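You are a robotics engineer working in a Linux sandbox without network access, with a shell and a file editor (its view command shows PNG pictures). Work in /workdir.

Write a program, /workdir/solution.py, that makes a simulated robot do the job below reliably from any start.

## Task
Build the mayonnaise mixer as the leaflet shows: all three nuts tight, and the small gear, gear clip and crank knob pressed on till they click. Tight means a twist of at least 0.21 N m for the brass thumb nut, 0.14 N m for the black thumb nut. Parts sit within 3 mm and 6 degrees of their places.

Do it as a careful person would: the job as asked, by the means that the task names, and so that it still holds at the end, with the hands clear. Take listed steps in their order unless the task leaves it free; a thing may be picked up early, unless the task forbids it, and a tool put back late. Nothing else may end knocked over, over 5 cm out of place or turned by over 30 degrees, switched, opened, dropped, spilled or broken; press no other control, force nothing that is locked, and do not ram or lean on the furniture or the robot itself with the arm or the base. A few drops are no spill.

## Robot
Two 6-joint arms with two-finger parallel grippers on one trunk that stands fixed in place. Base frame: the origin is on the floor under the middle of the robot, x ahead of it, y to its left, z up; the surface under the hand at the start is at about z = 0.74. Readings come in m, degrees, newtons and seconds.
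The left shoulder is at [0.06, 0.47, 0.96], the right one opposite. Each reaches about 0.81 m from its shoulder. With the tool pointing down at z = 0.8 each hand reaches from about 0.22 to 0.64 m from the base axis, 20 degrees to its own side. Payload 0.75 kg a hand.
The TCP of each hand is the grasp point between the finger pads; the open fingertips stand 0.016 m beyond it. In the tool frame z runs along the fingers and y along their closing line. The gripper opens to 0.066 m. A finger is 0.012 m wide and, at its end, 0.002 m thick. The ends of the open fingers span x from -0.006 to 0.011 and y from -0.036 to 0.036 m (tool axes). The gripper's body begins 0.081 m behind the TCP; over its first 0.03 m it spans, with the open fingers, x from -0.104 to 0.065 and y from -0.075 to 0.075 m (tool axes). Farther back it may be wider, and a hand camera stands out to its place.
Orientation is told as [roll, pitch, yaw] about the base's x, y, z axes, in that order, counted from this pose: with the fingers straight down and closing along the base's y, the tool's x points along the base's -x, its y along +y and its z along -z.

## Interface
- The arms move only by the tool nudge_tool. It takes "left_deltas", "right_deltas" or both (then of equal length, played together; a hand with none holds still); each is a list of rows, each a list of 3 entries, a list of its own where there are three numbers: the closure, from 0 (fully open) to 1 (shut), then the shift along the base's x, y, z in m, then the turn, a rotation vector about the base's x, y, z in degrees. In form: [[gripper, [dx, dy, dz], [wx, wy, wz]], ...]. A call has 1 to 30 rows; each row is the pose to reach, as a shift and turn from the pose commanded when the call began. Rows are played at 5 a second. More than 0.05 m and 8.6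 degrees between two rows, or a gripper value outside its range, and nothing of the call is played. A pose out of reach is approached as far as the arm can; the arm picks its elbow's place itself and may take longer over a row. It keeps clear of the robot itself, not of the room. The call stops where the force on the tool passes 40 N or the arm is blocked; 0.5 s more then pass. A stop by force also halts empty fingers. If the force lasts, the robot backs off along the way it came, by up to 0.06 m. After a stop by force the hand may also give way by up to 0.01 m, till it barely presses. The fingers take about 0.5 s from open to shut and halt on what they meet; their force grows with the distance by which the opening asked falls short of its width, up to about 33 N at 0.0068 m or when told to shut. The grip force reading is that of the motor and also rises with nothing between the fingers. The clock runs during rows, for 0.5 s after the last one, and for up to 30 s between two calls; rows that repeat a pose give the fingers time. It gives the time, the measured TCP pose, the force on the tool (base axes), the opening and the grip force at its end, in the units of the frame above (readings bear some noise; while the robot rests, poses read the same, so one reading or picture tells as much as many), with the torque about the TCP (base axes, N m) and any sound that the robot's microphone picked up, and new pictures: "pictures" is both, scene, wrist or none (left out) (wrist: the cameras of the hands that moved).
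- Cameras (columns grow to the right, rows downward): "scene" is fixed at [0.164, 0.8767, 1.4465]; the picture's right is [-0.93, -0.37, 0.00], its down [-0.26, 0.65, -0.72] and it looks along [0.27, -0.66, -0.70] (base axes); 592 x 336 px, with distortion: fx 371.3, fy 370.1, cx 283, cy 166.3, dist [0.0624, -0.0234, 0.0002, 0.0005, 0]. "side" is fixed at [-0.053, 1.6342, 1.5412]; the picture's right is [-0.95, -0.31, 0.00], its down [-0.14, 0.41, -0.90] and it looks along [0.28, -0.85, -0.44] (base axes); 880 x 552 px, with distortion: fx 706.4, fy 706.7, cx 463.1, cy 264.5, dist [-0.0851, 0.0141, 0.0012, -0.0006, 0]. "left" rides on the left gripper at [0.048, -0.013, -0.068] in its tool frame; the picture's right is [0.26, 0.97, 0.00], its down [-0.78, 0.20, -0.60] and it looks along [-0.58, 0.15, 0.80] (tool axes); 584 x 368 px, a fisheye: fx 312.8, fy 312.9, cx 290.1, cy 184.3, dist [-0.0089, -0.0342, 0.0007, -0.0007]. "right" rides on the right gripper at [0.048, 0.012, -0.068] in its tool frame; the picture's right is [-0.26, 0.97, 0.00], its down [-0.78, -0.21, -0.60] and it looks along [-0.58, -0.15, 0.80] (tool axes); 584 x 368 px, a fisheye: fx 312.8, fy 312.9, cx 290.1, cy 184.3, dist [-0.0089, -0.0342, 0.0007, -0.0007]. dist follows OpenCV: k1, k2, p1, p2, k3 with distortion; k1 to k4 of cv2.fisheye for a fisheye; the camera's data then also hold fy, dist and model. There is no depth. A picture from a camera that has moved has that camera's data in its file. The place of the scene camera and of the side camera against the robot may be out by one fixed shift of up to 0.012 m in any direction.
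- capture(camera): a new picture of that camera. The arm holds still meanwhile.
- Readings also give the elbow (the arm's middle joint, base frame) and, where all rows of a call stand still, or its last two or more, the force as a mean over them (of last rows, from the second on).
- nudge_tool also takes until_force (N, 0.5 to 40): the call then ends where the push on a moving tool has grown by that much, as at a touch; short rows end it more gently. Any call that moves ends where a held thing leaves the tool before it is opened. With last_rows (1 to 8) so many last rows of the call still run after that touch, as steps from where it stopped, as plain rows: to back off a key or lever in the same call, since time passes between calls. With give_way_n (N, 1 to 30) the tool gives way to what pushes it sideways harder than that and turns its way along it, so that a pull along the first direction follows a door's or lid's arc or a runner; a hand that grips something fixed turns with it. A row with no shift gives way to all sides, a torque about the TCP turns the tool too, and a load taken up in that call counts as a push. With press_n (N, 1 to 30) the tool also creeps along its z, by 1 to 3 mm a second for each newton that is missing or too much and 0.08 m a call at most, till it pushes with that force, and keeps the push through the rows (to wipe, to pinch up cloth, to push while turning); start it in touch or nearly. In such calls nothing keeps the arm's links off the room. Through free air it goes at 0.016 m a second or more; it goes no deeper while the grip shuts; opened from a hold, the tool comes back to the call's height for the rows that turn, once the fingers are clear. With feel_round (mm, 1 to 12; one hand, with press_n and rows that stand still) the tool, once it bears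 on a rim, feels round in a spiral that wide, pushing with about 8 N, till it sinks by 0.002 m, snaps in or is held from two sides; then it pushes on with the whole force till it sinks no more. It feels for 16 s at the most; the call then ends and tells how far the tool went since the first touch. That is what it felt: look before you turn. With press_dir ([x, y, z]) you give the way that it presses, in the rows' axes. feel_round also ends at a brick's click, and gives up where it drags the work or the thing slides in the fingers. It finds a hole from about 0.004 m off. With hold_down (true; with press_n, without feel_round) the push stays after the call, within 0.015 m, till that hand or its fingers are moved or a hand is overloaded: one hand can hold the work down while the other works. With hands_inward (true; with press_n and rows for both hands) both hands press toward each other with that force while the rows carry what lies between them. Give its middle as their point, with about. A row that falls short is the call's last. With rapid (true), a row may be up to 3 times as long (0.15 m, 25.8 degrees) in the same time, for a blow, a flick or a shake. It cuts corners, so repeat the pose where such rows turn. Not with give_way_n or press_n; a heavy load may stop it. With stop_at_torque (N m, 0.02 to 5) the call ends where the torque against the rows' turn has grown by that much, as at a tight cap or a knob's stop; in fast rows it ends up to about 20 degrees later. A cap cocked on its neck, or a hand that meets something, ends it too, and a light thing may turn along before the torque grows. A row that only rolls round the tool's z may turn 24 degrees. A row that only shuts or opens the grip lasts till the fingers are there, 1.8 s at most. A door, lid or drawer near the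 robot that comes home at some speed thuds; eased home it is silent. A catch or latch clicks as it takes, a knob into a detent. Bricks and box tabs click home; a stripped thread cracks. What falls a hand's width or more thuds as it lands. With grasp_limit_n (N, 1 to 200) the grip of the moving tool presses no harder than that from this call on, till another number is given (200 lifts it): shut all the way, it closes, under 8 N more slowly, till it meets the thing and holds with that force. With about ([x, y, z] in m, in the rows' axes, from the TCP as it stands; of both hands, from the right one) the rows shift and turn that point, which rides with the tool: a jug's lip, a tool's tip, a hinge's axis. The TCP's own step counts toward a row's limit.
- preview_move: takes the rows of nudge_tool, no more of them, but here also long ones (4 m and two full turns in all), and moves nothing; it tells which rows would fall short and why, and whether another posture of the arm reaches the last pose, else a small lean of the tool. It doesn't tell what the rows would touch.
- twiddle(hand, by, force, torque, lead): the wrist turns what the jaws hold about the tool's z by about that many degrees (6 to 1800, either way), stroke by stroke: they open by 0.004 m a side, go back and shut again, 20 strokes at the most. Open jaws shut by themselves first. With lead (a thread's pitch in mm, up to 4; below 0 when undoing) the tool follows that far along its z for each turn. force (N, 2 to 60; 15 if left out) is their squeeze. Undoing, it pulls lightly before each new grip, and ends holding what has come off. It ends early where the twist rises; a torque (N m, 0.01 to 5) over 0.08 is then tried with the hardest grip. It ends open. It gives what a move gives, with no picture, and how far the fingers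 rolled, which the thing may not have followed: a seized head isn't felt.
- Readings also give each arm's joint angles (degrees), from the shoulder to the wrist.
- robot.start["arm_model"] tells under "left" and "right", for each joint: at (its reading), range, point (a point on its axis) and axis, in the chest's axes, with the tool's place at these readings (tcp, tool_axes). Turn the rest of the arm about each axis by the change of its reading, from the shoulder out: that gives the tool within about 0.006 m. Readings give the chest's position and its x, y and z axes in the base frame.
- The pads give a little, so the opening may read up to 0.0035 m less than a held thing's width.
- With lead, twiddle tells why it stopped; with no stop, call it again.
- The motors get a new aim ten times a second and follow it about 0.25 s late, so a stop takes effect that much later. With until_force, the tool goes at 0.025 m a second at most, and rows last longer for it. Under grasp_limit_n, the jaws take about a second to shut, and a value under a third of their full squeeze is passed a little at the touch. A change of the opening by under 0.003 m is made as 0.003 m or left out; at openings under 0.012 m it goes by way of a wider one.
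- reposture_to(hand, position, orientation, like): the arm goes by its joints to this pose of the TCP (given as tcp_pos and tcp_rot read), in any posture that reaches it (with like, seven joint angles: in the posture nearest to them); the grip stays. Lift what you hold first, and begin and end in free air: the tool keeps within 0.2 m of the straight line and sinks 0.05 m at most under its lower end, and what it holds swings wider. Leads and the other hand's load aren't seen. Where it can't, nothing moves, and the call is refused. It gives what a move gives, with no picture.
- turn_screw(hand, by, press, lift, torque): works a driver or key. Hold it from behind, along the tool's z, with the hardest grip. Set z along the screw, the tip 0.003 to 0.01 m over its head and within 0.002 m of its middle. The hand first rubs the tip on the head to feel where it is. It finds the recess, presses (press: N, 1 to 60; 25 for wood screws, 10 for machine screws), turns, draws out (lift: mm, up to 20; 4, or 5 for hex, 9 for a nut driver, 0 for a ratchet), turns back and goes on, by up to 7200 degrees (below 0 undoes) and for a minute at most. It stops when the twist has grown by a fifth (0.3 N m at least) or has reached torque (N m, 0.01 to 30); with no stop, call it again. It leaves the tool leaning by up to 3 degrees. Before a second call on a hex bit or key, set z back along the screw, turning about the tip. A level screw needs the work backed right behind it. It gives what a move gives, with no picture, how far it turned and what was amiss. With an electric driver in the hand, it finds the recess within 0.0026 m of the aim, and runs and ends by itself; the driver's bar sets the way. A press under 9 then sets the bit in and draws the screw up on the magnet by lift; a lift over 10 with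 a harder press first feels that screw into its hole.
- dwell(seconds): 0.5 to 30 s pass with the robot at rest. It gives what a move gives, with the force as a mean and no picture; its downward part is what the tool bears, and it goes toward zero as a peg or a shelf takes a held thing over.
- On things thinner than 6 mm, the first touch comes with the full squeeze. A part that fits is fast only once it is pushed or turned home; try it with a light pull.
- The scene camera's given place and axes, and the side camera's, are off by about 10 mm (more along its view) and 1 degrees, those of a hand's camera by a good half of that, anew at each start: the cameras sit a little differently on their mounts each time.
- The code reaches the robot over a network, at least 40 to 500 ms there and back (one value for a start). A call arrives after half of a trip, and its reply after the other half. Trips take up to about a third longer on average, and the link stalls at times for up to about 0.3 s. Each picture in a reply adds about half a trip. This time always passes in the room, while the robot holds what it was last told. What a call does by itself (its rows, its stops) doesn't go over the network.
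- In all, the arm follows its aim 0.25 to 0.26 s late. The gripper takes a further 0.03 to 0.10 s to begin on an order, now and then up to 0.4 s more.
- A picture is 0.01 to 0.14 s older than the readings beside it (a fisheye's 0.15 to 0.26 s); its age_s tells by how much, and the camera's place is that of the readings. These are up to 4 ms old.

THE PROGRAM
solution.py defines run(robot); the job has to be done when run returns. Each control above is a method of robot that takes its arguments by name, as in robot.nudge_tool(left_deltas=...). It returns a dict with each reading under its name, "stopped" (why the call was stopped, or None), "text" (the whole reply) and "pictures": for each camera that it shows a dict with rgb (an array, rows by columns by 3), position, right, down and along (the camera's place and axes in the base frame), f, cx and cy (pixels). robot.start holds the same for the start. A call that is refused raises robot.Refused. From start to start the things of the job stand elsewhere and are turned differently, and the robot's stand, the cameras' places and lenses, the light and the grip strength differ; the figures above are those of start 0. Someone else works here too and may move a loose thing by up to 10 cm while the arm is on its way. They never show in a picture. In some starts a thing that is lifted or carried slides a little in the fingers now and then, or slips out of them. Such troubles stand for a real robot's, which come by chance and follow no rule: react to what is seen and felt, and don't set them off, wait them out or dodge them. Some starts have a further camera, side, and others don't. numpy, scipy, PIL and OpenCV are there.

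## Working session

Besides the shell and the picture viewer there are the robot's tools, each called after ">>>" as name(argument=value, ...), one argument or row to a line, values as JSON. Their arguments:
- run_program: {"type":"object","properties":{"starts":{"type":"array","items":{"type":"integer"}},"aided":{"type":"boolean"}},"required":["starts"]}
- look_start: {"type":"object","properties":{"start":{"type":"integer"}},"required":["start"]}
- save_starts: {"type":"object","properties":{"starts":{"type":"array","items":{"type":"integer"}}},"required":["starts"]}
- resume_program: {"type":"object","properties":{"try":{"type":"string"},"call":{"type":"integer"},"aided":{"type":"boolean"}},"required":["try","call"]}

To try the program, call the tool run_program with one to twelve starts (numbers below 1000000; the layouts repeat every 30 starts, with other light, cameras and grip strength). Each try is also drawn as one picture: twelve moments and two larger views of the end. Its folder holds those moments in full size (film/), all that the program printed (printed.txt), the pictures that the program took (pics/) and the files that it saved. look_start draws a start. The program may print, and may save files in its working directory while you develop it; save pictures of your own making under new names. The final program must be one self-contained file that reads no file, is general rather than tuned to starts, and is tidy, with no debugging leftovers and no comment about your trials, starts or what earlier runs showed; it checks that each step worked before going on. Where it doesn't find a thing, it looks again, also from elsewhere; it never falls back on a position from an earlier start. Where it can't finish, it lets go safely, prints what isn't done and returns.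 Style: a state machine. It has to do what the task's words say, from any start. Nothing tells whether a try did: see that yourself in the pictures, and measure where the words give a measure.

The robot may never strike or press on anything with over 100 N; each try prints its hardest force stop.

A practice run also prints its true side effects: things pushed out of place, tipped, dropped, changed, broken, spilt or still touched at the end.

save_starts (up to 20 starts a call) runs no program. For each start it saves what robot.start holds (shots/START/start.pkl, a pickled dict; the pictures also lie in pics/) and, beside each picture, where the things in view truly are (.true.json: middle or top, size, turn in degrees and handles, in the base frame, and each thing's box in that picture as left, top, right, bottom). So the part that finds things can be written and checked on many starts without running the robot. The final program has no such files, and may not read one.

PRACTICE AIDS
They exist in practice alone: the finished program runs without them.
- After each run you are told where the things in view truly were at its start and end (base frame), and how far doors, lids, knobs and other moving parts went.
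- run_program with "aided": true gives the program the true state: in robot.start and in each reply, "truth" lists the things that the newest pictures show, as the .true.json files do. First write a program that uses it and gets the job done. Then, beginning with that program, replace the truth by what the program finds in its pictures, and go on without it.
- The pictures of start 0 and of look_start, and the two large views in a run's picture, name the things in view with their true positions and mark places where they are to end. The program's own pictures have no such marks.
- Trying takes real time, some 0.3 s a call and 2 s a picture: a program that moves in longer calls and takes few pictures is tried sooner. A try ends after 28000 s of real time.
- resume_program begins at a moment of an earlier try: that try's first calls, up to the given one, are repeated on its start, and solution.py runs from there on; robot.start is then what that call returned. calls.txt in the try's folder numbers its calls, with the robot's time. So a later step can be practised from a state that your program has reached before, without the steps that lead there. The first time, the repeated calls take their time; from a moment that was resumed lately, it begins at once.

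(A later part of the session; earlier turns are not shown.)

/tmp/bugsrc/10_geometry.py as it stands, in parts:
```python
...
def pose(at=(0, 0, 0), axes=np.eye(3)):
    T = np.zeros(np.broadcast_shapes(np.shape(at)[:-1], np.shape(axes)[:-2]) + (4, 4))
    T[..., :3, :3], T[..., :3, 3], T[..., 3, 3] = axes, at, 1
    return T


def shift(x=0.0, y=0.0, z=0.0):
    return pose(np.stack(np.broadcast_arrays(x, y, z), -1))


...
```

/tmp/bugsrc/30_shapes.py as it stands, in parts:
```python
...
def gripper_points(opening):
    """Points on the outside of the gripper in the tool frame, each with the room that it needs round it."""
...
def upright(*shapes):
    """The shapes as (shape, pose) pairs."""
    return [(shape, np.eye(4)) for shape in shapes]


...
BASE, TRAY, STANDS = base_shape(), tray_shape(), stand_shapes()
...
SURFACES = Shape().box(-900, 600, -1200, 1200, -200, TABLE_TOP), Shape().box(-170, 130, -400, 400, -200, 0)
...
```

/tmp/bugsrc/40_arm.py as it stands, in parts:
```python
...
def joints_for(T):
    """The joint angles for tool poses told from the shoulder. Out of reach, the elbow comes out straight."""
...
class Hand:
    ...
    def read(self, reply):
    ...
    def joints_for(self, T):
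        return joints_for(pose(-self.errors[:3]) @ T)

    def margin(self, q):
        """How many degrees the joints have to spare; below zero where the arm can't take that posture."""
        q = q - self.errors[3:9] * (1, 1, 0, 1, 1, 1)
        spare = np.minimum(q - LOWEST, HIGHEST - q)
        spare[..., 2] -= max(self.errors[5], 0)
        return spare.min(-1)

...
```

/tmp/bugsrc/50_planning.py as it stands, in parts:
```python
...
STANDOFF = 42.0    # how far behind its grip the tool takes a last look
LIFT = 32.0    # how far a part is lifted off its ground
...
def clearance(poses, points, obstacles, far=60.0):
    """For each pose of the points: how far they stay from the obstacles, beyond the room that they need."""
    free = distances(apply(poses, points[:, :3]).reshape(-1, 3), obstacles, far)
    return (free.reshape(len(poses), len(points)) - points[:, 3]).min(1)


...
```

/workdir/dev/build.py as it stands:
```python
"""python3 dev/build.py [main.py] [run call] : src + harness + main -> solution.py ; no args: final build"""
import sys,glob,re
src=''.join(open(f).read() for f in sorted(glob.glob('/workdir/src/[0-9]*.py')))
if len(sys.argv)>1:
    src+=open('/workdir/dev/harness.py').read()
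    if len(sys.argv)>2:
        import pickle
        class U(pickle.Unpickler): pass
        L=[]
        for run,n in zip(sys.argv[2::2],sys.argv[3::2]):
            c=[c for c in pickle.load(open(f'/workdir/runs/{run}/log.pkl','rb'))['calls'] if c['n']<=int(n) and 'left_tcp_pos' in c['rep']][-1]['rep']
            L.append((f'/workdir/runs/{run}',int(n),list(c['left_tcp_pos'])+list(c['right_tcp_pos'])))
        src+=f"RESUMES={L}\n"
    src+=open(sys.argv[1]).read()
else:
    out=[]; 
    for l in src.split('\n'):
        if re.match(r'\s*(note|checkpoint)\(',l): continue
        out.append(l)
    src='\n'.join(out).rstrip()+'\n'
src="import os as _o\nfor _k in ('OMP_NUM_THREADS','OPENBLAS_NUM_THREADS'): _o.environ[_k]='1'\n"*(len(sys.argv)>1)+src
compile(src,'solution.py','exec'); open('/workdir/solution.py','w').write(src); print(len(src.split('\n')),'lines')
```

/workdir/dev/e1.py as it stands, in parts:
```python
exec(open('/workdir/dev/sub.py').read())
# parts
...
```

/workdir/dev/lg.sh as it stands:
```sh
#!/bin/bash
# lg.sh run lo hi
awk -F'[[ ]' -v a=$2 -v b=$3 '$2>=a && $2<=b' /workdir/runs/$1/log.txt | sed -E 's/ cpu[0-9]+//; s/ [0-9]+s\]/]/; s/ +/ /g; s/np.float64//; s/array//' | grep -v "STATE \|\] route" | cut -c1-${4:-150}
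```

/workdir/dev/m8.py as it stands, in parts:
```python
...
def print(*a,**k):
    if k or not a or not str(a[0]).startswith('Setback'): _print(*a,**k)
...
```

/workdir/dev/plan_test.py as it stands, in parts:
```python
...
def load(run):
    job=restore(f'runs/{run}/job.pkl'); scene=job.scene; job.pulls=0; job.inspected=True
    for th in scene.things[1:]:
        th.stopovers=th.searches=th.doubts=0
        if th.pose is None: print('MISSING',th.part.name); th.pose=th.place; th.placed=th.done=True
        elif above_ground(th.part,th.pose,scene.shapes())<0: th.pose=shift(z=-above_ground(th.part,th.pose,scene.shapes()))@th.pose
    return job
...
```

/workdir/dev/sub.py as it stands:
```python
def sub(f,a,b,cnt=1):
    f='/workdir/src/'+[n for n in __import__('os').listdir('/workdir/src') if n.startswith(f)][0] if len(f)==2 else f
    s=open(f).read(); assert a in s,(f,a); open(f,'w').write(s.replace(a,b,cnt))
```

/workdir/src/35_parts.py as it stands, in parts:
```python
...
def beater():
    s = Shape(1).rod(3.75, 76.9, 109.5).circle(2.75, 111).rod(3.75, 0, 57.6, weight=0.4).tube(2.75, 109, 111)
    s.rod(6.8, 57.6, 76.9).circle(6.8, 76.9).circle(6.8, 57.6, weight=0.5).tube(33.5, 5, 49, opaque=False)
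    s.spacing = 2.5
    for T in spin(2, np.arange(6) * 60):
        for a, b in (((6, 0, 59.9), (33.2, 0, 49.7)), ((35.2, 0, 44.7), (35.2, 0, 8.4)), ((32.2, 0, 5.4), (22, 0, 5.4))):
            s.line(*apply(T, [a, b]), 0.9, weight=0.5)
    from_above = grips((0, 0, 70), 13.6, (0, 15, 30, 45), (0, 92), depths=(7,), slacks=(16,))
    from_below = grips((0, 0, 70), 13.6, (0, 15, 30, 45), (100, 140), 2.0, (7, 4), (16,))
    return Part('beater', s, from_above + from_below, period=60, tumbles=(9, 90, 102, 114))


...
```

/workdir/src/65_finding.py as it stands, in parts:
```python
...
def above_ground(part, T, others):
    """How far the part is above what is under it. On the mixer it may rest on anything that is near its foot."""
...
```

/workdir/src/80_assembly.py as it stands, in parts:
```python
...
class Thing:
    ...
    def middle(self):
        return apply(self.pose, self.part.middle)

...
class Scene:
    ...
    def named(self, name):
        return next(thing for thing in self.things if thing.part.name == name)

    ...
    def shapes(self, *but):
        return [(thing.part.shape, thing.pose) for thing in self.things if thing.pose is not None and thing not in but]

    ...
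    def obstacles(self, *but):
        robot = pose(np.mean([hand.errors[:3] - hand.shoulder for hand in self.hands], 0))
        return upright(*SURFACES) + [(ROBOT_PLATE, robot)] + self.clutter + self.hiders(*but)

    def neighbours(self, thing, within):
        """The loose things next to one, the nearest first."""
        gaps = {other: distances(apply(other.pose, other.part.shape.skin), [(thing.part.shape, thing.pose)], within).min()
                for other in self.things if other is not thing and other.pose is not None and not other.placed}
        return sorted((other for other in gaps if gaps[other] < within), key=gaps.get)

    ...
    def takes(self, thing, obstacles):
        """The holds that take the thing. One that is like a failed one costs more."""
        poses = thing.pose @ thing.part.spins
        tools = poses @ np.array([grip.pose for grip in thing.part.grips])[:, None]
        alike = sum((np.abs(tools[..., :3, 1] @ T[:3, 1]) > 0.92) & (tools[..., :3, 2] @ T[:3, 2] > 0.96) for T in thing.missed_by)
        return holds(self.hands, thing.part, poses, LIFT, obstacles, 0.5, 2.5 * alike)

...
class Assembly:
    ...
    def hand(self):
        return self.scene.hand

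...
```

```bash
cd /workdir; export OMP_NUM_THREADS=1 OPENBLAS_NUM_THREADS=1
python3 - <<'E'
exec(open('/workdir/dev/sub.py').read())
sub('35',"period=60, tumbles=(9, 90, 102, 114))","period=60, tumbles=(9, 90, 102, 114), rests=(0, 102))")
E
ls runs | tail -40 | tr '\n' ' '; ls runs/*/job.pkl | wc -l; diff -r old/src_l src
```

```text
035_start309 035_start314 035_start318 035_start322 036_start333 036_start334 036_start335 036_start336 036_start337 036_start343 036_start345 036_start347 036_start349 036_start351 036_start354 036_start357 037_start361 037_start362 037_start370 037_start371 037_start372 037_start376 037_start380 037_start383 037_start384 037_start385 037_start386 037_start389 038_start201 038_start202 038_start203 038_start204 038_start205 038_start206 038_start207 038_start208 038_start209 038_start210 038_start211 038_start212 49
diff -r old/src_l/35_parts.py src/35_parts.py
83c83,85
<     return Part('beater', s, grips((0, 0, 70), 13.6, (0, 15, 30, 45), (0, 92), depths=(7,), slacks=(16,)), period=60, tumbles=(9, 90, 102, 114))
---
>     from_above = grips((0, 0, 70), 13.6, (0, 15, 30, 45), (0, 92), depths=(7,), slacks=(16,))
>     from_below = grips((0, 0, 70), 13.6, (0, 15, 30, 45), (100, 140), 2.0, (7, 4), (16,))
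>     return Part('beater', s, from_above + from_below, period=60, tumbles=(9, 90, 102, 114), rests=(0, 102))
167c169
<     by_head = ill_seen(grips((0, 0, 53), 15.6, leans=(0, 140), depths=(6, 4, 2)), -180, -55, 1.5)
---
>     by_head = ill_seen(ill_seen(grips((0, 0, 53), 15.6, leans=(0, 140), depths=(6, 4, 2)), -180, -55, 1.5), 15, 55, 4.5)
diff -r old/src_l/65_finding.py src/65_finding.py
266c266
<         tilts = (0,)
---
>         tilts = (0, 14)
diff -r old/src_l/80_assembly.py src/80_assembly.py
34a35
>     lost_at: np.ndarray = None    # where it was last known to be
155c156
<         doubts = sum(norm(middle - at) < 25 for at in thing.missed_at) + 2 * overlaps(part, T, decoys)
---
>         doubts = sum(norm(middle - at) < 16 for at in thing.missed_at) + 2 * overlaps(part, T, decoys)
191c192
<             charts.append(Chart(views, (-130, -160), (150, 160), self.shapes(), DECK_TOP))
---
>             charts += [Chart(views, (-130, -160), (150, 160), self.shapes(), DECK_TOP, height) for height in (9, 54)]
306,310c307,315
<         """The shift of the base that leaves most room round a thing beside the tray. None if that is of no use."""
<         steps = self.pull_steps()
<         posts = apply(self.base.pose, [(*at, 0) for at in POSTS]) + steps[:, None]
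<         room = np.linalg.norm((posts - thing.middle)[..., :2], axis=2).min(1)
<         return steps[room.argmax()] if off_tray(thing.middle) > 0 and room[0] < min(room.max() - 10, 120) else None
---
>         """The shift of the base that soonest lets the hands take a thing beside the tray. None if there is no such shift."""
>         placed, steps = [other for other in self.things if other.placed], self.pull_steps()
>         steps = steps[np.unique((steps @ spin(2, np.arange(90, 271, 15))[:, :3, 0].T).argmax(0))] if off_tray(thing.middle) > 0 else []
>         best = None
>         for share in (1.0, 0.8, 0.6, 0.4):
>             steps = [step for step in steps if self.can_take(
>                 thing, self.obstacles(*placed) + [(other.part.shape, pose(share * step) @ other.pose) for other in placed])]
>             best = steps[len(steps) // 2] if steps else best
>         return best
416a422
>                 thing.lost_at = None
417a424,425
>         if thing.lost_at is None:
>             thing.lost_at = thing.middle
425c433
<         scene.search([thing], thing.missed_at[-1] if thing.missed_at and thing.searches % 2 else None)
---
>         scene.search([thing], thing.lost_at if thing.searches % 2 else None)
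754c762
<                 lost.missed_at, lost.fell = (lost.middle,), True
---
>                 lost.lost_at, lost.fell = lost.middle, True
769c777,778
<             return self.change_hold if self.mishaps % 3 == 0 else self.put_down if self.stopover else self.carry_part
---
>             anew = self.mishaps % 3 == 0 or thing.part.name == 'needle' and thing.misfits
>             return self.change_hold if anew else self.put_down if self.stopover else self.carry_part
771c780
<             thing.fell, thing.missed_at = True, (apply(hand.tool @ hand.load[1], thing.part.middle),)
---
>             thing.fell, thing.lost_at = True, apply(hand.tool @ hand.load[1], thing.part.middle)
```

```bash
cd /workdir; export OMP_NUM_THREADS=1 OPENBLAS_NUM_THREADS=1
R=$(ls -d runs/03[4-7]_*/job.pkl | sed 's#runs/##; s#/job.pkl##' | tail -6); echo $R
(timeout 200 python3 dev/plan_test.py $(echo $R | cut -d' ' -f1-3) > /tmp/p1.txt 2>&1 &) ; timeout 200 python3 dev/plan_test.py $(echo $R | cut -d' ' -f4-6); sleep 3; cat /tmp/p1.txt
python3 dev/build.py; python3 dev/lint.py; cp solution.py old/final_m.py; cp -r src old/src_m; wc solution.py; grep -n "note(\|truth\|checkpoint\|LOG" solution.py
```

```text
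036_start351 037_start372 037_start376 037_start380 037_start383 037_start384
80 8s/1s  jar:r-28 beater:r-10 collar:l44 deck:r0 brassn:r10 brassn:r10 smallg:r-10 middle:r-20 clip:r-28 largeg:r0@0 blackn:r-20 knob:r-20 oildri:l-44 lemond:l-44 needle:l-44 needle:r-52
83 8s/1s  jar:l-36 beater:r-28 collar:l44 deck:r-10 brassn:r20 brassn:r-20 smallg:r-28 middle:r-10 clip:r-20 largeg:r28@0 blackn:r-28 knob:r-36 oildri:l-36 lemond:r-44 needle:l60 needle:l108>(83) needle:l-52
84 5s/1s  jar:l-36 beater:l-44 collar:l-36 deck:r44 brassn:r-52 brassn:r-28 smallg:r-36 FAIL(there is no way to take the middle gear [ 196 -354   -7]) clip:r-44 PULL:r-52[-27 -23] largeg:r-52@0 blackn:r-52 knob:r-52 oildri:l60 lemond:l-44 needle:l-44 needle:l60
51 14s/2s  jar:r-28 beater:r-10 collar:l0>(0) collar:r-20 PULL:r-44[-31 -18] smallg:r20>(0)! deck:r0 brassn:r0 brassn:r0 smallg:r10 middle:r-20 clip:r20 largeg:r0@0 blackn:r-20 knob:r-10 oildri:l-60 lemond:l-10>(0) lemond:r0 needle:l-84>(83) needle:r-44 needle:r92
72 5s/1s  jar:l-36 beater:l60 collar:l-36 deck:r-20 brassn:r-36 brassn:r-10 smallg:r-28 middle:r36 clip:r-28 largeg:r44@0 blackn:r-44 knob:l-76 oildri:l-36 lemond:l-52 needle:l-44 needle:l-44
2492 lines
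unread attrs set()
long []
[]
  2491  16801 131332 solution.py
```

```bash
cd /workdir; export OMP_NUM_THREADS=1 OPENBLAS_NUM_THREADS=1; cat /tmp/p1.txt | tail -1
cat > /tmp/c3.py <<'E'
import sys; sys.argv=['x']
exec(open('/workdir/dev/plan_test.py').read().split("if __name__")[0])
job=load('037_start384'); sc=job.scene; th=sc.named('middle gear'); print(th.pose.round(2), above_ground(th.part,th.pose,sc.shapes(th)))
for o in sc.neighbours(th,110): print(o.part.name,o.middle.round())
print([(T[:3,3].round()) for s,T in sc.clutter][:8])
for name,obs in (('all',sc.obstacles()),('surf',upright(*SURFACES)),('surf+stands',upright(*SURFACES,*STANDS)),('surf+clutter',upright(*SURFACES)+sc.clutter)):
    h=min(sc.takes(th,obs),key=lambda h:h.cost); print(name,h.cost,h.hand.name,h.grip.lean)
print([h.errors[:3] for h in sc.hands])
E
python3 /tmp/c3.py; grep -n "middle gear" runs/037_start384/log.txt | head -5; ls runs/037_start384 | head -20
```

```text
76 9s/1s  jar:l-10 beater:l-20 collar:l-10 deck:r-10 brassn:r36 brassn:r0 smallg:r-20 middle:r-28 clip:l-28 largeg:r-36@0 blackn:r-28 knob:r-36 oildri:l-10 lemond:l60 needle:l84>(83) needle:l-44 needle:r-84>(83) needle:r-44
[[   0.99   -0.11    0.    196.11]
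 [   0.11    0.99    0.   -354.07]
 [  -0.     -0.      1.    -12.  ]
 [   0.      0.      0.      1.  ]] 0.0
deck [  11. -250.   16.]
small gear [  59. -383.    8.]
[array([168., -73.,  -8.]), array([0., 0., 0.])]
all inf left 0
surf inf left 0
surf+stands inf left 0
surf+clutter inf left 0
[array([-518.79,  471.46,  204.76]), array([-499.2 , -470.05,  205.43])]
48:[44 144s cpu20] claim middle gear 0.68 [ 196.11 -354.07   -7.15] True
592:[565 1465s cpu647] STATE find_base middle gear
595:[567 1472s cpu647] STATE choose_part middle gear
596:[567 1472s cpu647] STATE look_at_part middle gear
597:[569 1480s cpu648] spot middle gear 0.81 416 [-1.41  0.01  2.15] 0.05 2.13
calls.txt
ck
film
film.png
job.pkl
log.pkl
log.txt
my
pics
printed.txt
solution.py
```

```bash
cd /workdir; sed -n 596,612p runs/037_start384/log.txt | cut -c1-220; grep -n "EASY_REACH\|HARD_REACH" src/*.py | head -3; grep -n "SURFACES *=\|^TABLE\|^TRAY" -A3 src/30_shapes.py | head -40
```

```text
[567 1472s cpu647] STATE look_at_part middle gear
[569 1480s cpu648] spot middle gear 0.81 416 [-1.41  0.01  2.15] 0.05 2.13
[569 1480s cpu648] STATE plan_move middle gear
[569 1480s cpu648] plan right 5.77 least 3.29 2.23 lean -36 [0.  0.  7.5] 58
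[569 1480s cpu648] STATE take_part middle gear
[570 1485s cpu648] last look 0.8 204 [-0.32  0.3  -0.01  0.39  0.05  0.18]
[576 1491s cpu648] gripped 43.4 44 [-1.05  0.04  0.16  0.38 -0.61 -0.51] 32.9
[577 1493s cpu648] in hand 0.77 187 43.4 [-0.28  0.04  0.03 -0.23 -0.3   0.44]
[577 1493s cpu648] STATE carry_part middle gear
[579 1499s cpu648] in hand 0.78 187 43.4 [-0.07 -0.03  0.16  0.02  0.08  0.  ]
[579 1499s cpu649] parent 0.83 130 [-0.62  0.16 -0.41  0.23  0.23  0.12]
[579 1499s cpu649] STATE fit_part middle gear
[583 1503s cpu649] aimed [-0.47 -1.84 18.92 -0.55 -0.15 -0.29]
[584 1504s cpu649] entering 0 -2.88 [-0.12 -0.8 ]
[585 1506s cpu649] entering 2 -10.49 [-1.43 -1.11]
[585 1506s cpu649] STATE seat_part middle gear
[586 1507s cpu649] seating 3 [-1.27 -0.71  1.72 -0.18  0.2  -0.38]
src/40_arm.py:6:EASY_REACH, HARD_REACH = 648.0, 705.0    # from a shoulder, as seen from above
src/40_arm.py:59:        self.expect(np.array([EASY_REACH, 0, TABLE_HEIGHT]))    # till the mixer is found, only the height counts
src/80_assembly.py:303:        cost = np.maximum(far, EASY_REACH) + 0.2 * np.linalg.norm(steps, axis=1)
6:TABLE_TOP, BLOCK_TOP, BASE_TOP, POST_TOP, DECK_TOP, STUD_TOP = -12.0, 12.0, 18.0, 108.0, 118.0, 129.1
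7-
8-
9-def finger_shape(opening):
--
75:SURFACES = Shape().box(-900, 600, -1200, 1200, -200, TABLE_TOP), Shape().box(-170, 130, -400, 400, -200, 0)
76-ROBOT_PLATE = Shape().box(-300, 172, -610, 610, 600, 845)    # in the robot's frame
77-# The room that the hands keep out of till they have seen what is in it.
78-ROOM_FOR_PARTS = Shape().box(-230, 200, -700, 750, 0, 110)
```

```bash
cd /workdir; export OMP_NUM_THREADS=1 OPENBLAS_NUM_THREADS=1
cat >> /tmp/c3.py <<'E'
P=th.pose.copy()
for dz in (-1,0,0.3,0.6,1,2):
  for dx in (0,-1.5,-3,-6,3):
    th.pose=shift(x=dx,z=dz)@P; h=min(sc.takes(th,sc.obstacles()),key=lambda h:h.cost); print((dz,dx),round(h.cost,1),h.grip.lean,end='; ')
  print()
print([(g.lean,g.opening) for g in th.part.grips if g.opening>55][::2])
import inspect
E
python3 /tmp/c3.py | tail -8; grep -n "def rested" -A14 src/65_finding.py; grep -n "def gripper_points" -A22 src/*.py
```

```text
[array([-518.79,  471.46,  204.76]), array([-499.2 , -470.05,  205.43])]
(-1, 0) inf 0; (-1, -1.5) inf 0; (-1, -3) 5.5 -36; (-1, -6) 5.1 -36; (-1, 3) inf 0; 
(0, 0) inf 0; (0, -1.5) 4.2 -36; (0, -3) 3.9 -36; (0, -6) 3.6 -36; (0, 3) inf 0; 
(0.3, 0) inf 0; (0.3, -1.5) 4.0 -36; (0.3, -3) 3.7 -36; (0.3, -6) 3.4 -36; (0.3, 3) inf 0; 
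(0.6, 0) inf 0; (0.6, -1.5) 3.8 -36; (0.6, -3) 3.5 -36; (0.6, -6) 3.2 -36; (0.6, 3) inf 0; 
(1, 0) inf 0; (1, -1.5) 3.6 -36; (1, -3) 3.4 -36; (1, -6) 3.0 -36; (1, 3) inf 0; 
(2, 0) inf 0; (2, -1.5) 3.3 -36; (2, -3) 3.1 -36; (2, -6) 2.8 -36; (2, 3) inf 0; 
[(0, 58), (10, 58), (-10, 58), (20, 58), (-20, 58), (28, 58), (-28, 58), (-36, 58), (36, 58), (-44, 58), (44, 58), (-52, 58), (-60, 58), (-68, 58), (-76, 58), (-84, 58)]
45:def rested(part, T, others):
46-    """The pose set right where it is all but upright, or all but on its ground."""
47-    if angle(T[:3, 2], Z) < 4:
48-        T = swing(T[:3, 2], Z, apply(T, part.middle)) @ T
49-    height = above_ground(part, T, others)
50-    return shift(z=-height) @ T if -5 < height < 2 else T
51-
52-
53-def tint_of(colours, cast):
54-    logs = np.log(colours + 6.0)
55-    return logs[..., ::2] - logs[..., 1:2] - cast
56-
57-
58-def likeness(tints, tint):
59-    """From 0 to 1. A colour may be paler or deeper than told, but its hue has to fit. Grey may be bluish."""
src/30_shapes.py:25:def gripper_points(opening):
src/30_shapes.py-26-    """Points on the outside of the gripper in the tool frame, each with the room that it needs round it."""
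src/30_shapes.py-27-    points = []
src/30_shapes.py-28-    for z in (16, 12, 7, 1, -7, -15, -24, -33, -43, -55, -68):
src/30_shapes.py-29-        x0, x1, y0, y1, room = (np.interp(-z, (-16, 0, 24, 40, 70), ends) for ends in (
src/30_shapes.py-30-            (-6, -7, -15, -21, -31), (9, 12, 16.5, 26.5, 26.5), (0, 0, 4, 5, 8), (2, 8, 19, 27, 40), (0, 0, 1, 2, 4)))
src/30_shapes.py-31-        points += [(x, side * (y + opening / 2), z, room) for x in (x0, (x0 + x1) / 2, x1) for y in (y0, y1) for side in (1, -1)]
src/30_shapes.py-32-    for x0, x1, y, front, back in ((-28, 28, 75, -83, -112), (-104, -42, 24, -83, -130), (34, 64, 33, -62, -98)):
src/30_shapes.py-33-        for z, spacing, room in ((front, 14, 9), (back, 26, 8)):
src/30_shapes.py-34-            points += zip(*grid(*(np.linspace(a, b, 1 + round((b - a) / spacing)) for a, b in ((x0, x1), (-y, y))), [z], [room]))
src/30_shapes.py-35-    points += zip(*grid((-35, 35), (-35, 35), (-145, -180, -215), [8]))
src/30_shapes.py-36-    return np.array(points)
src/30_shapes.py-37-
src/30_shapes.py-38-
src/30_shapes.py-39-def base_shape():
src/30_shapes.py-40-    s = Shape(4.0).outline([(-74, -104.2), (114.2, -104.2), (114.2, 104.2), (-74, 104.2)], 16.6)
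src/30_shapes.py-41-    s.box(-74, 114.2, -104.2, 104.2, 0, 16.6).tube(60.3, 16, 22.5, bore=56.9)
src/30_shapes.py-42-    s.spacing = 2.5
src/30_shapes.py-43-    s.circle(56.9, 22.5, weight=0.5).circle(60.3, 22.5, weight=0.5).circle(56.9, 17, weight=0.5).circle(60.3, 17, weight=0.5)
src/30_shapes.py-44-    s.spacing = 1.5
src/30_shapes.py-45-    for at in POSTS:
src/30_shapes.py-46-        s.rod(8.7, BASE_TOP, POST_TOP, at, weight=0.5).circle(8.7, POST_TOP, at)
src/30_shapes.py-47-    for at in POSTS[:2]:
```

```bash
cd /workdir; export OMP_NUM_THREADS=1 OPENBLAS_NUM_THREADS=1
cat > /tmp/c4.py <<'E'
import sys; sys.argv=['x']
exec(open('/workdir/dev/plan_test.py').read().split("if __name__")[0])
job=load('037_start384'); sc=job.scene; th=sc.named('middle gear'); h=sc.hands[1]
for g in th.part.grips:
    if g.lean<-25 and g.opening>55:
        tools=th.pose@th.part.spins@g.pose
        st=np.stack([tools@shift(z=-b) for b in (0,10,24,STANDOFF)]+[shift(z=LIFT)@tools],1); q=h.joints_for(st); m=h.margin(q).min(1); k=m.argmax()
        print(g.lean,g.touch[2],'margin',m[k].round(1),q[k,0].round(),'free',clearance(tools[k][None],gripper_points(g.opening),upright(*SURFACES),14.0).round(2))
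E
python3 /tmp/c4.py; grep -n "def margin" -A12 src/40_arm.py; sed -n 1,30p src/40_arm.py
```

```text
-28 7.5 margin -15.7 [10. 81. 11. -2. 60.  4.] free [1.3]
-28 7.5 margin -15.7 [  8.  81.  11.   5.  60. -11.] free [1.3]
-36 7.5 margin -0.4 [10. 66. 44. -4. 34.  6.] free [1.3]
-36 7.5 margin -0.8 [  8.  67.  43.  10.  35. -16.] free [1.3]
-44 7.5 margin 1.2 [  4.  65.  51.  37.  28. -52.] free [-1.8]
-44 7.5 margin 2.5 [ 13.  63.  54. -32.  24.  43.] free [-1.8]
-52 9.5 margin 2.4 [  4.  63.  58.  66.  22. -80.] free [-15.02]
-60 9.5 margin 2.2 [   3.   64.   63.  100.   23. -114.] free [-28.33]
-68 9.5 margin 0.5 [   2.   65.   66.  122.   29. -137.] free [-38.98]
-76 9.5 margin -2.6 [   2.   68.   66.  134.   38. -148.] free [-42.2]
-84 9.5 margin -7.0 [   2.   73.   63.  141.   46. -154.] free [-54.13]
103:    def margin(self, q):
104-        """How many degrees the joints have to spare; below zero where the arm can't take that posture."""
105-        q = q - self.errors[3:9] * (1, 1, 0, 1, 1, 1)
106-        spare = np.minimum(q - LOWEST, HIGHEST - q)
107-        spare[..., 2] -= max(self.errors[5], 0)
108-        return spare.min(-1)
109-
110-    def learn(self):
111-        """Finds the errors that best explain where the camera was seen to be."""
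112-        trust = np.ones(len(self.sightings))
113-        for _ in range(4):
114-            normal = np.diag(self.doubt ** -2.0)
115-            pull = normal @ (self.expected - self.errors)
# ----------------------------------------------------------------------------
# The arms: kinematics, their errors as the pictures show them, and moves that allow for the joints' friction.
# ----------------------------------------------------------------------------
SIDE = {'left': 1, 'right': -1}
TABLE_HEIGHT = 740.0
EASY_REACH, HARD_REACH = 648.0, 705.0    # from a shoulder, as seen from above
UPPER_ARM, FOREARM, HAND, CRANK = np.hypot(300, 60), 300.0, 200.0, np.degrees(np.arctan2(60, 300))
FLANGE = spin(1, 90)
LOWEST, HIGHEST = np.array([-120, -80, 27, -165, 14, -170]), np.array([120, 66, 160, 165, 122, 170])
PLAY = np.array([0.29, 0.07, 0.18, 0.12, 0.13, 0.25])    # how far a joint trails its command,
DRAG = np.array([0, 0.08, 0.057, 0, 0, 0])    # and how much further for the weight that it bears
SAG = np.array([0, 0.145, 0.096, 0.3, 0.3, 0])
STIFFNESS = np.array([1.6, 5.3, 4.3, 1.5, 1.6, 0.54])    # N m for each degree


def joint_frames(q):
    """The frames after each of the six joints, and the tool's, from the shoulder."""
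    frames = [spin(2, q[..., 0])]
    frames.append(frames[-1] @ spin(1, q[..., 1] + CRANK))
    frames.append(frames[-1] @ shift(z=UPPER_ARM) @ spin(1, q[..., 2] - CRANK - 90))
    frames.append(frames[-1] @ shift(x=FOREARM) @ spin(0, q[..., 3]))
    frames.append(frames[-1] @ spin(1, q[..., 4]))
    frames.append(frames[-1] @ spin(0, q[..., 5]))
    return frames + [frames[-1] @ shift(x=HAND) @ FLANGE]


def joints_for(T):
    """The joint angles for tool poses told from the shoulder. Out of reach, the elbow comes out straight."""
    way = apply(T, -HAND * Z)
    far = np.clip(np.linalg.norm(way, axis=-1), 50, UPPER_ARM + FOREARM - 1e-6)
```

```bash
cd /workdir; export OMP_NUM_THREADS=1 OPENBLAS_NUM_THREADS=1
python3 - <<'E'
import pickle,glob
s=pickle.load(open(sorted(glob.glob('shots/*/start.pkl'))[0],'rb'))
m=s['arm_model']['right']; print(m.keys() if isinstance(m,dict) else type(m))
for k,v in m.items():
    print(k,v)
E
grep -H "plan .* lean" runs/*_start{54,84,114,354,24}/log.txt 2>/dev/null | grep " 7.5\] 5[18]" | cut -c1-160
```

```text
dict_keys(['at', 'range', 'point', 'axis', 'slides', 'tcp', 'tool_axes'])
at [54.11, 26.58, 0.0, 69.65, 0.07, 85.03, 53.74]
range [[-175.0, 175.0], [-104.0, 70.0], [0.0, 0.0], [2.0, 178.0], [-175.0, 175.0], [-105.0, 126.0], [-175.0, 175.0]]
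point [[0.06, -0.47, -0.048], [0.06, -0.47, 0.0], [0.06, -0.47, 0.0], [0.1699, -0.3181, 0.2417], [0.2865, -0.157, 0.2199], [0.3448, -0.0765, 0.2091], [0.3433, -0.0783, 0.1044]]
axis [[0.0, 0.0, 1.0], [-0.8101, 0.5863, 0.0], [0.0, 0.0, 0.0], [-0.8101, 0.5863, 0.0], [0.5828, 0.8053, -0.1086], [-0.8101, 0.5864, 0.0011], [-0.0138, -0.0172, -0.9998]]
slides [False, False, False, False, False, False, False]
tcp [0.3421, -0.0799, 0.0094]
tool_axes [[-0.9999, -0.0055, 0.0131], [-0.0057, 0.9998, -0.0171], [-0.013, -0.0172, -0.9998]]
runs/024_start54/log.txt:[431 1056s cpu111] plan right 9.68 least 4.56 3.01 lean 36 [0.  0.  7.5] 58
runs/030_start114/log.txt:[466 1058s cpu198] plan right 6.44 least 3.2 2.95 lean -44 [0.  0.  7.5] 58
runs/036_start354/log.txt:[342 798s cpu143] plan right 7.39 least 3.25 3.08 lean -44 [0.  0.  7.5] 58
```

```bash
cd /workdir; sed -n 125,260p src/40_arm.py; grep -n "HIGHEST" old/*.py old/src_*/40* dev/*.py | grep "= np" | cut -c1-170 | awk -F: '{print $3 $4}' | sort | uniq -c
```

```text
    def follow(self, path, rest=0, push=0.0, touching=False, **options):
        """Goes through the joint angles of the path, leading each joint by its play and by the push. In free air,
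        where the arm comes to rest tells how far off its command is. Gives the last reply."""
        begin = here = self.joints
        side, aims = self.side, [here + self.lead]
        for q, extra in zip(path, np.broadcast_to(push, np.shape(path))):
            goes = np.abs(q - here) > 0.04
            here, side = np.where(goes, q, here), np.where(goes, np.sign(q - here), side)
            aims.append(command_for(here, side) + extra)
        poses = list(joint_frames(np.array(aims) - self.errors[3:9])[-1])
        rows = poses[:1]
        for A, B in zip(poses, poses[1:]):
            count = int(np.ceil(max(np.divide(gap(A, B), (49, 8.4))) / (3 if options.get('rapid') else 1) + 1e-9))
            rows += [blend(A, B, (k + 1) / count) for k in range(count)]
        rows += rows[-1:] * rest
        while len(rows) > 1:
            last = len(rows) <= 31
            count = len(rows) - 1 if last else min(30, len(rows) - 5)
            self.nudge([twist(T, rows[0]) for T in rows[1:count + 1]], **{k: v for k, v in options.items() if last or k != 'pictures'})
            if self.reply['stopped'] or self.fell_short:
                self.forget_command()
                return self.reply
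            rows = rows[count:]
        trust = 0.0 if touching else 0.6 if np.abs(here - begin).max() < 8 else 1.0
        self.side, self.lead = side, aims[-1] + trust * (command_for(self.joints, side) - aims[-1]) - self.joints
        return self.reply

    def forget_command(self):
        self.side = np.zeros(6)
        self.lead = command_for(self.joints, self.side) - self.joints

    def nudge(self, steps, **options):
        rows = [[self.closure, [float(a) / 1000 for a in step[:3]], [float(a) for a in step[3:]]] for step in steps]
        before = self.reading
        self.read(self.robot.nudge_tool(**{self.name + '_deltas': rows}, **options))
        self.lead = self.lead + before - self.reading
        return self.reply

    @property
    def fell_short(self):
        return any('out of reach' in key for key in self.reply)

    def set_opening(self, width):
        self.closure = float(np.clip(1 - width / FULL_OPENING, 0, 1))

    def swing_through(self, corners, speed=1.0, **options):
        """Goes by the joints through these postures, starting and ending gently."""
        corners = np.array([self.joints, *corners])
        fine = np.concatenate([np.linspace(a, b, 12, endpoint=False) for a, b in zip(corners, corners[1:])] + [corners[-1:]])
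        poses = self.tool_at(fine)
        steps = twist(poses[1:], poses[:-1])
        cost = np.maximum(np.linalg.norm(steps[:, :3], axis=1) / 38, np.linalg.norm(steps[:, 3:], axis=1) / 7.5) / speed
        done = np.r_[0, np.cumsum(cost + 1e-6)]
        pace = np.ones(int(np.ceil(done[-1] + 1.2)))
        pace[[0, -1]] = 0.4
        marks = np.cumsum(pace) / pace.sum() * done[-1]
        return self.follow(np.column_stack([np.interp(marks, done, joint) for joint in fine.T]), **options)

    def straight_to(self, T, step=12.0, **options):
        begin = self.tool
        count = int(np.ceil(max(np.divide(gap(begin, T), (step, 4))) + 1e-9))
        return self.follow(self.joints_for(np.array([blend(begin, T, (k + 1) / count) for k in range(count)])), **options)

    def wrist_step(self, point, aside, roll=(0, 0, 0)):
        """The joints' steps that shift a point of the tool a little sideways, by the light wrist joints mostly."""
        weights = np.array([1, 1, 0.3, 0.4, 0.4, 1.5])
        J = weights[:, None] * jacobian(self.joints, point)
        goal = weights * np.concatenate([aside, np.broadcast_to(roll, np.shape(aside))], -1)
        return goal @ J @ np.linalg.inv(J.T @ J + np.diag([300, 3000, 600, 0.1, 0.1, 0.1]))

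    def steer(self, T, point, step=3.0, **options):
        """Takes a point of the tool to where the pose T has it. The wrist makes up for a small miss sideways."""
        miss = twist(T @ pose(point), self.tool @ pose(point))
        if norm(miss[:2]) > 3.5 or norm(miss[3:]) > 2:
            return self.straight_to(T, step, **options)
        aside = self.wrist_step(point, miss[:3] * (1, 1, 0), miss[3:])
        fall = miss[2] - jacobian(self.joints, point)[2] @ aside
        shares = np.linspace(0, 1, 2 + int(abs(fall) / step))[1:]
        return self.follow(self.joints_for(shift(z=shares * fall * (abs(fall) > 0.7)) @ self.tool) + aside, **options)

    def settle(self, T, point, within=0.7, tries=3, height=1.8):
        """Steers till the point is that near its place, sideways and in height."""
        for _ in range(tries):
            miss = apply(T, point) - apply(self.tool, point)
            if norm(miss[:2]) < within and abs(miss[2]) < height:
                break
            self.steer(shift(z=-miss[2] * (abs(miss[2]) < height)) @ T, point)

    def pushing(self, force, point):
        """How far the joints' commands have to lead for a point of the tool to push with that force."""
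        return np.degrees(force @ jacobian(self.joints, point)[:3]) / 1000 / STIFFNESS

    def view(self):
        """The hand camera's picture where the hand is, with the camera's true pose."""
        if self.name not in self.reply.get('pictures', ()):
            self.reply = {**self.reply, 'pictures': self.robot.capture(camera=self.name)['pictures']}
        view = View(self.reply['pictures'][self.name])
        view.hand, view.pose, view.cast = self, self.tool @ self.mount, self.cast
        view.blockers = [(finger_shape(self.opening), inv(self.mount))]
        if self.load:
            view.blockers.append((self.load[0], inv(self.mount) @ self.load[1]))
        return view


     18         spare = np.minimum(q - LOWEST, HIGHEST - q)
     18 LOWEST, HIGHEST = np.array([-120, -80, 27, -165, 14, -170]), np.array([120, 66, 160, 165, 122, 170])
```

```bash
cd /workdir; sed -n 570,573p runs/037_start384/calls.txt | cut -c1-400; python3 - <<'E'
import pickle
d=pickle.load(open('runs/037_start384/log.pkl','rb')); print(d.keys())
for k in d:
    if k!='views': print(k,len(d[k]), str(d[k][len(d[k])//2])[:900] if isinstance(d[k],list) and d[k] else '')
E
```

```text
570 1484.8 s nudge_tool
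571 1485.9 s nudge_tool
572 1486.7 s nudge_tool
573 1487.5 s nudge_tool
dict_keys(['calls', 'views'])
calls 809 {'n': 405, 'name': 'nudge_tool', 'kw': {'right_deltas': [[1.0, [0.002502610406923225, 0.0024699344614059556, 0.00942260722617877], [0.754179076687775, -1.1726741937418568, 0.07652024163383529]], [1.0, [7.82766891690585e-05, 0.0002657008568568813, -7.117852256612877e-05], [-0.10606806502480709, -0.2617887427539864, 0.11724365785838092]], [1.0, [-0.0024579740782773455, -0.0020415492115673714, -0.009477997930628916], [-0.9658942656080131, 0.6495027661291329, 0.15823281618367685]], [1.0, [-0.0024579740782773455, -0.0020415492115673714, -0.009477997930628916], [-0.9658942656080121, 0.6495027661291318, 0.15823281618367827]], [1.0, [-0.0024579740782773455, -0.0020415492115673714, -0.009477997930628916], [-0.9658942656080121, 0.6495027661291318, 0.15823281618367827]], [1.0, [-0.0024579740782773455, -0.0020415492115673714, -0.009477997930628916], [-0.9658942656080121, 0.6495027661291318, 0.158232
```

```bash
cd /workdir; timeout 300 python3 - <<'E'
import pickle,glob,numpy as np
out=[]
for f in sorted(glob.glob('runs/0[23]*/log.pkl')):
    try: d=pickle.load(open(f,'rb'))
    except Exception as e: continue
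    for c in d['calls']:
        r=c.get('r') or c.get('reply') or {}
        for h in ('left','right'):
            if h+'_deltas' in c['kw'] and h+'_joint angles' in r:
                q=r[h+'_joint angles'][1]
                if q>64: out.append((q,f.split('/')[1],c['n'],any('out of reach' in k for k in r),r.get('stopped')))
print(c.keys())
out.sort(reverse=True)
print(len(out)); 
for o in out[:15]: print(o)
print([o for o in out if o[3]][:10])
E
```

```text
dict_keys(['n', 'name', 'kw', 'rep'])
0
[]
```

```bash
cd /workdir; timeout 400 python3 - <<'E'
import pickle,glob,numpy as np
out=[]
for f in sorted(glob.glob('runs/0[123]*/log.pkl')):
    try: d=pickle.load(open(f,'rb'))
    except Exception as e: continue
    for c in d.get('calls',[]):
        r=c.get('rep') or {}
        for h in ('left','right'):
            if h+'_deltas' in c['kw'] and h+'_joint angles' in r:
                q=r[h+'_joint angles'][1]
                if q>62: out.append((q,f.split('/')[1],c['n'],any('out of reach' in k for k in r),r.get('stopped')))
out.sort(reverse=True,key=lambda o:o[0])
print(len(out)); 
for o in out[:15]: print(o)
print([o for o in out if o[3]][:10])
E
```

```text
175
(72.9, '030_start114', 507, False, None)
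(71.1, '030_start114', 508, False, None)
(70.8, '030_start114', 509, False, None)
(70.6, '035_start304', 586, False, None)
(70.6, '035_start304', 589, False, None)
(70.6, '035_start304', 590, False, None)
(70.5, '030_start114', 510, False, None)
(70.5, '035_start304', 587, False, None)
(70.4, '030_start114', 502, False, None)
(70.4, '035_start304', 583, False, None)
(70.4, '035_start304', 584, False, None)
(70.4, '035_start304', 585, False, None)
(70.4, '035_start304', 591, False, None)
(70.3, '035_start304', 588, False, None)
(70.0, '030_start114', 506, False, None)
[(67.7, '030_start114', 515, True, None), (67.0, '030_start114', 516, True, None)]
```

```bash
cd /workdir; timeout 400 python3 - <<'E'
import pickle
d=pickle.load(open('runs/030_start114/log.pkl','rb'))
for c in d['calls']:
    if c['n'] in (502,507,514,515,516):
        r=c['rep']; print(c['n'],r['right_joint angles'],r['right_contact_force'],[(k,v) for k,v in r.items() if 'reach' in k])
d=pickle.load(open('runs/035_start304/log.pkl','rb'))
for c in d['calls']:
    if c['n'] in (582,583,586,591):
        r=c['rep']; print(c['n'],r['right_joint angles'],r['left_joint angles'],r['right_contact_force'],r['left_contact_force'],[(k,v) for k,v in r.items() if 'reach' in k])
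E
bash dev/lg.sh 035_start304 576 592 170;
```

```text
502 [51.2, 70.4, 0.0, 11.3, -36.0, 71.0, 58.7] [-0.4, 0.2, 0.3] []
507 [51.0, 72.9, 0.0, 8.0, -36.0, 68.4, 60.3] [-2.5, -2.9, -1.9] []
514 [51.2, 68.3, 0.0, 16.9, -38.6, 65.4, 65.7] [1.5, 3.1, 20.6] []
515 [51.3, 67.7, 0.0, 18.4, -39.1, 64.8, 66.6] [-7.7, -6.4, 20.3] [('right hand out of reach, approached as far as the arm can', 'row 3 (row 3: joint 2 at its end (1 is at the shoulder); short by 0.01 m and 1.0 degrees)')]
516 [51.5, 67.0, 0.0, 21.2, -39.9, 63.2, 67.9] [0.4, 6.5, 29.2] [('right hand out of reach, approached as far as the arm can', 'row 1 (row 1: joint 2 at its end (1 is at the shoulder); short by 0.011 m and 1.0 degrees)')]
582 [15.1, -35.4, 0.0, 104.9, 0.2, 94.7, 3.9] [37.7, 69.2, 0.0, 19.9, 36.2, 35.1, -44.6] [-0.5, 0.4, -0.3] [0.0, 0.8, 0.7] []
583 [15.1, -35.4, 0.0, 104.9, 0.2, 94.7, 3.9] [37.7, 70.4, 0.0, 16.7, 34.2, 37.0, -41.8] [0.5, 0.6, 0.1] [-4.9, 2.7, 1.6] []
586 [15.1, -35.4, 0.0, 104.9, 0.2, 94.7, 3.9] [37.9, 70.6, 0.0, 15.5, 33.9, 37.1, -42.1] [1.0, 0.0, 0.0] [-7.2, 3.6, 1.9] []
591 [15.1, -35.4, 0.0, 104.9, 0.2, 94.7, 3.9] [38.1, 70.4, 0.0, 19.3, 33.6, 36.2, -44.0] [-0.4, 0.1, -0.1] [7.2, -3.0, 0.3] []
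[578] gripped 21.2 23 [ 0.67 -0.05 0.56 0.1 0.18 -0.41] 28.0
[579] in hand 0.63 147 21.2 [ 0.62 0.47 2.1 0.22 2.21 -0.74]
[581] in hand 0.62 147 21.0 [ 0.29 -0.41 -0.63 -0.05 -3.55 0.42]
[581] parent 0.0 0 [0. 0. 0. 0. 0. 0.]
[585] aimed [-0.23 0.74 6.95 0.36 1.23 0.43]
[586] entering 0 5.83 [ 0.5 -1.69]
[587] entering 2 -7.29 [-2.7 0.37]
[588] seating 3 [-1.08 -0.98 8.95 1.08 -0.02 -0.34]
[589] seating 6 [-1.46 2.37 -0.05 2.69 0.1 -0.47]
[590] press 9.0 [-2.75 2.08 -8.58 2.74 0.45 -0.76] {}
```

```bash
cd /workdir; export OMP_NUM_THREADS=1 OPENBLAS_NUM_THREADS=1
python3 - <<'E'
exec(open('/workdir/dev/sub.py').read())
sub('40',"np.array([120, 66, 160, 165, 122, 170])","np.array([120, 68, 160, 165, 122, 170])")
E
python3 /tmp/c3.py | tail -7 | head -2
R=$(ls -d runs/03[4-7]_*/job.pkl | sed 's#runs/##; s#/job.pkl##' | tail -6); echo $R
(timeout 200 python3 dev/plan_test.py $(echo $R | cut -d' ' -f1-3) > /tmp/p1.txt 2>&1 &) ; timeout 200 python3 dev/plan_test.py $(echo $R | cut -d' ' -f4-6); sleep 10; cat /tmp/p1.txt
python3 dev/build.py; python3 dev/lint.py; cp solution.py old/final_m.py; rm -r old/src_m; cp -r src old/src_m
```

```text
(-1, 0) 5.2 -36; (-1, -1.5) 5.0 -36; (-1, -3) 4.9 -36; (-1, -6) 4.8 -36; (-1, 3) 5.6 -36; 
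(0, 0) 3.7 -36; (0, -1.5) 3.5 -36; (0, -3) 3.4 -36; (0, -6) 3.2 -36; (0, 3) 4.1 -36; 
036_start351 037_start372 037_start376 037_start380 037_start383 037_start384
80 8s/1s  jar:r-28 beater:r-10 collar:l44 deck:r0 brassn:r10 brassn:r10 smallg:r-10 middle:r-20 clip:r-28 largeg:r0@0 blackn:r-20 knob:r-20 oildri:l-44 lemond:l-44 needle:l-44 needle:r-52
83 7s/1s  jar:l-36 beater:r-28 collar:l44 deck:r-10 brassn:r28 brassn:r-20 smallg:r-28 middle:r-10 clip:r-20 largeg:r28@0 blackn:r-28 knob:r-36 oildri:l-36 lemond:r-36 needle:l60 needle:l108>(83) needle:l-52
84 5s/1s  jar:l-36 beater:l-44 collar:l-36 deck:r44 brassn:r-52 brassn:r-28 smallg:r-36 middle:r36 clip:r-44 PULL:r-52[-27 -23] largeg:r-52@0 blackn:r-52 knob:r-52 oildri:l60 lemond:l-44 needle:l-44 needle:l60
51 14s/1s  jar:r-28 beater:r-10 collar:l0>(0) collar:r-20 PULL:r-44[-25 -25] smallg:r-20>(0)! deck:r0 brassn:r0 brassn:r0 smallg:r-10 middle:r-20 clip:r20 largeg:r0@0 blackn:r-20 knob:r-10 oildri:l-10>(0) oildri:r0 lemond:l-10>(0) lemond:r0 needle:l-84>(83) needle:r-44 needle:r92
72 5s/1s  jar:l-36 beater:l60 collar:l-36 deck:r-20 brassn:r-36 brassn:r-10 smallg:r-28 middle:r36 clip:r-28 largeg:r44@0 blackn:r-44 knob:l-76 oildri:l-36 lemond:l-52 needle:l-44 needle:l-44
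76 9s/1s  jar:l-10 beater:l-20 collar:l-10 deck:r-10 brassn:r36 brassn:r0 smallg:r-20 middle:r-28 clip:l-20 largeg:r-36@0 blackn:r-28 knob:r-36 oildri:l-10 lemond:l60 needle:l84>(83) needle:l-44 needle:r-84>(83) needle:r-44
2492 lines
unread attrs set()
long []
[]
```

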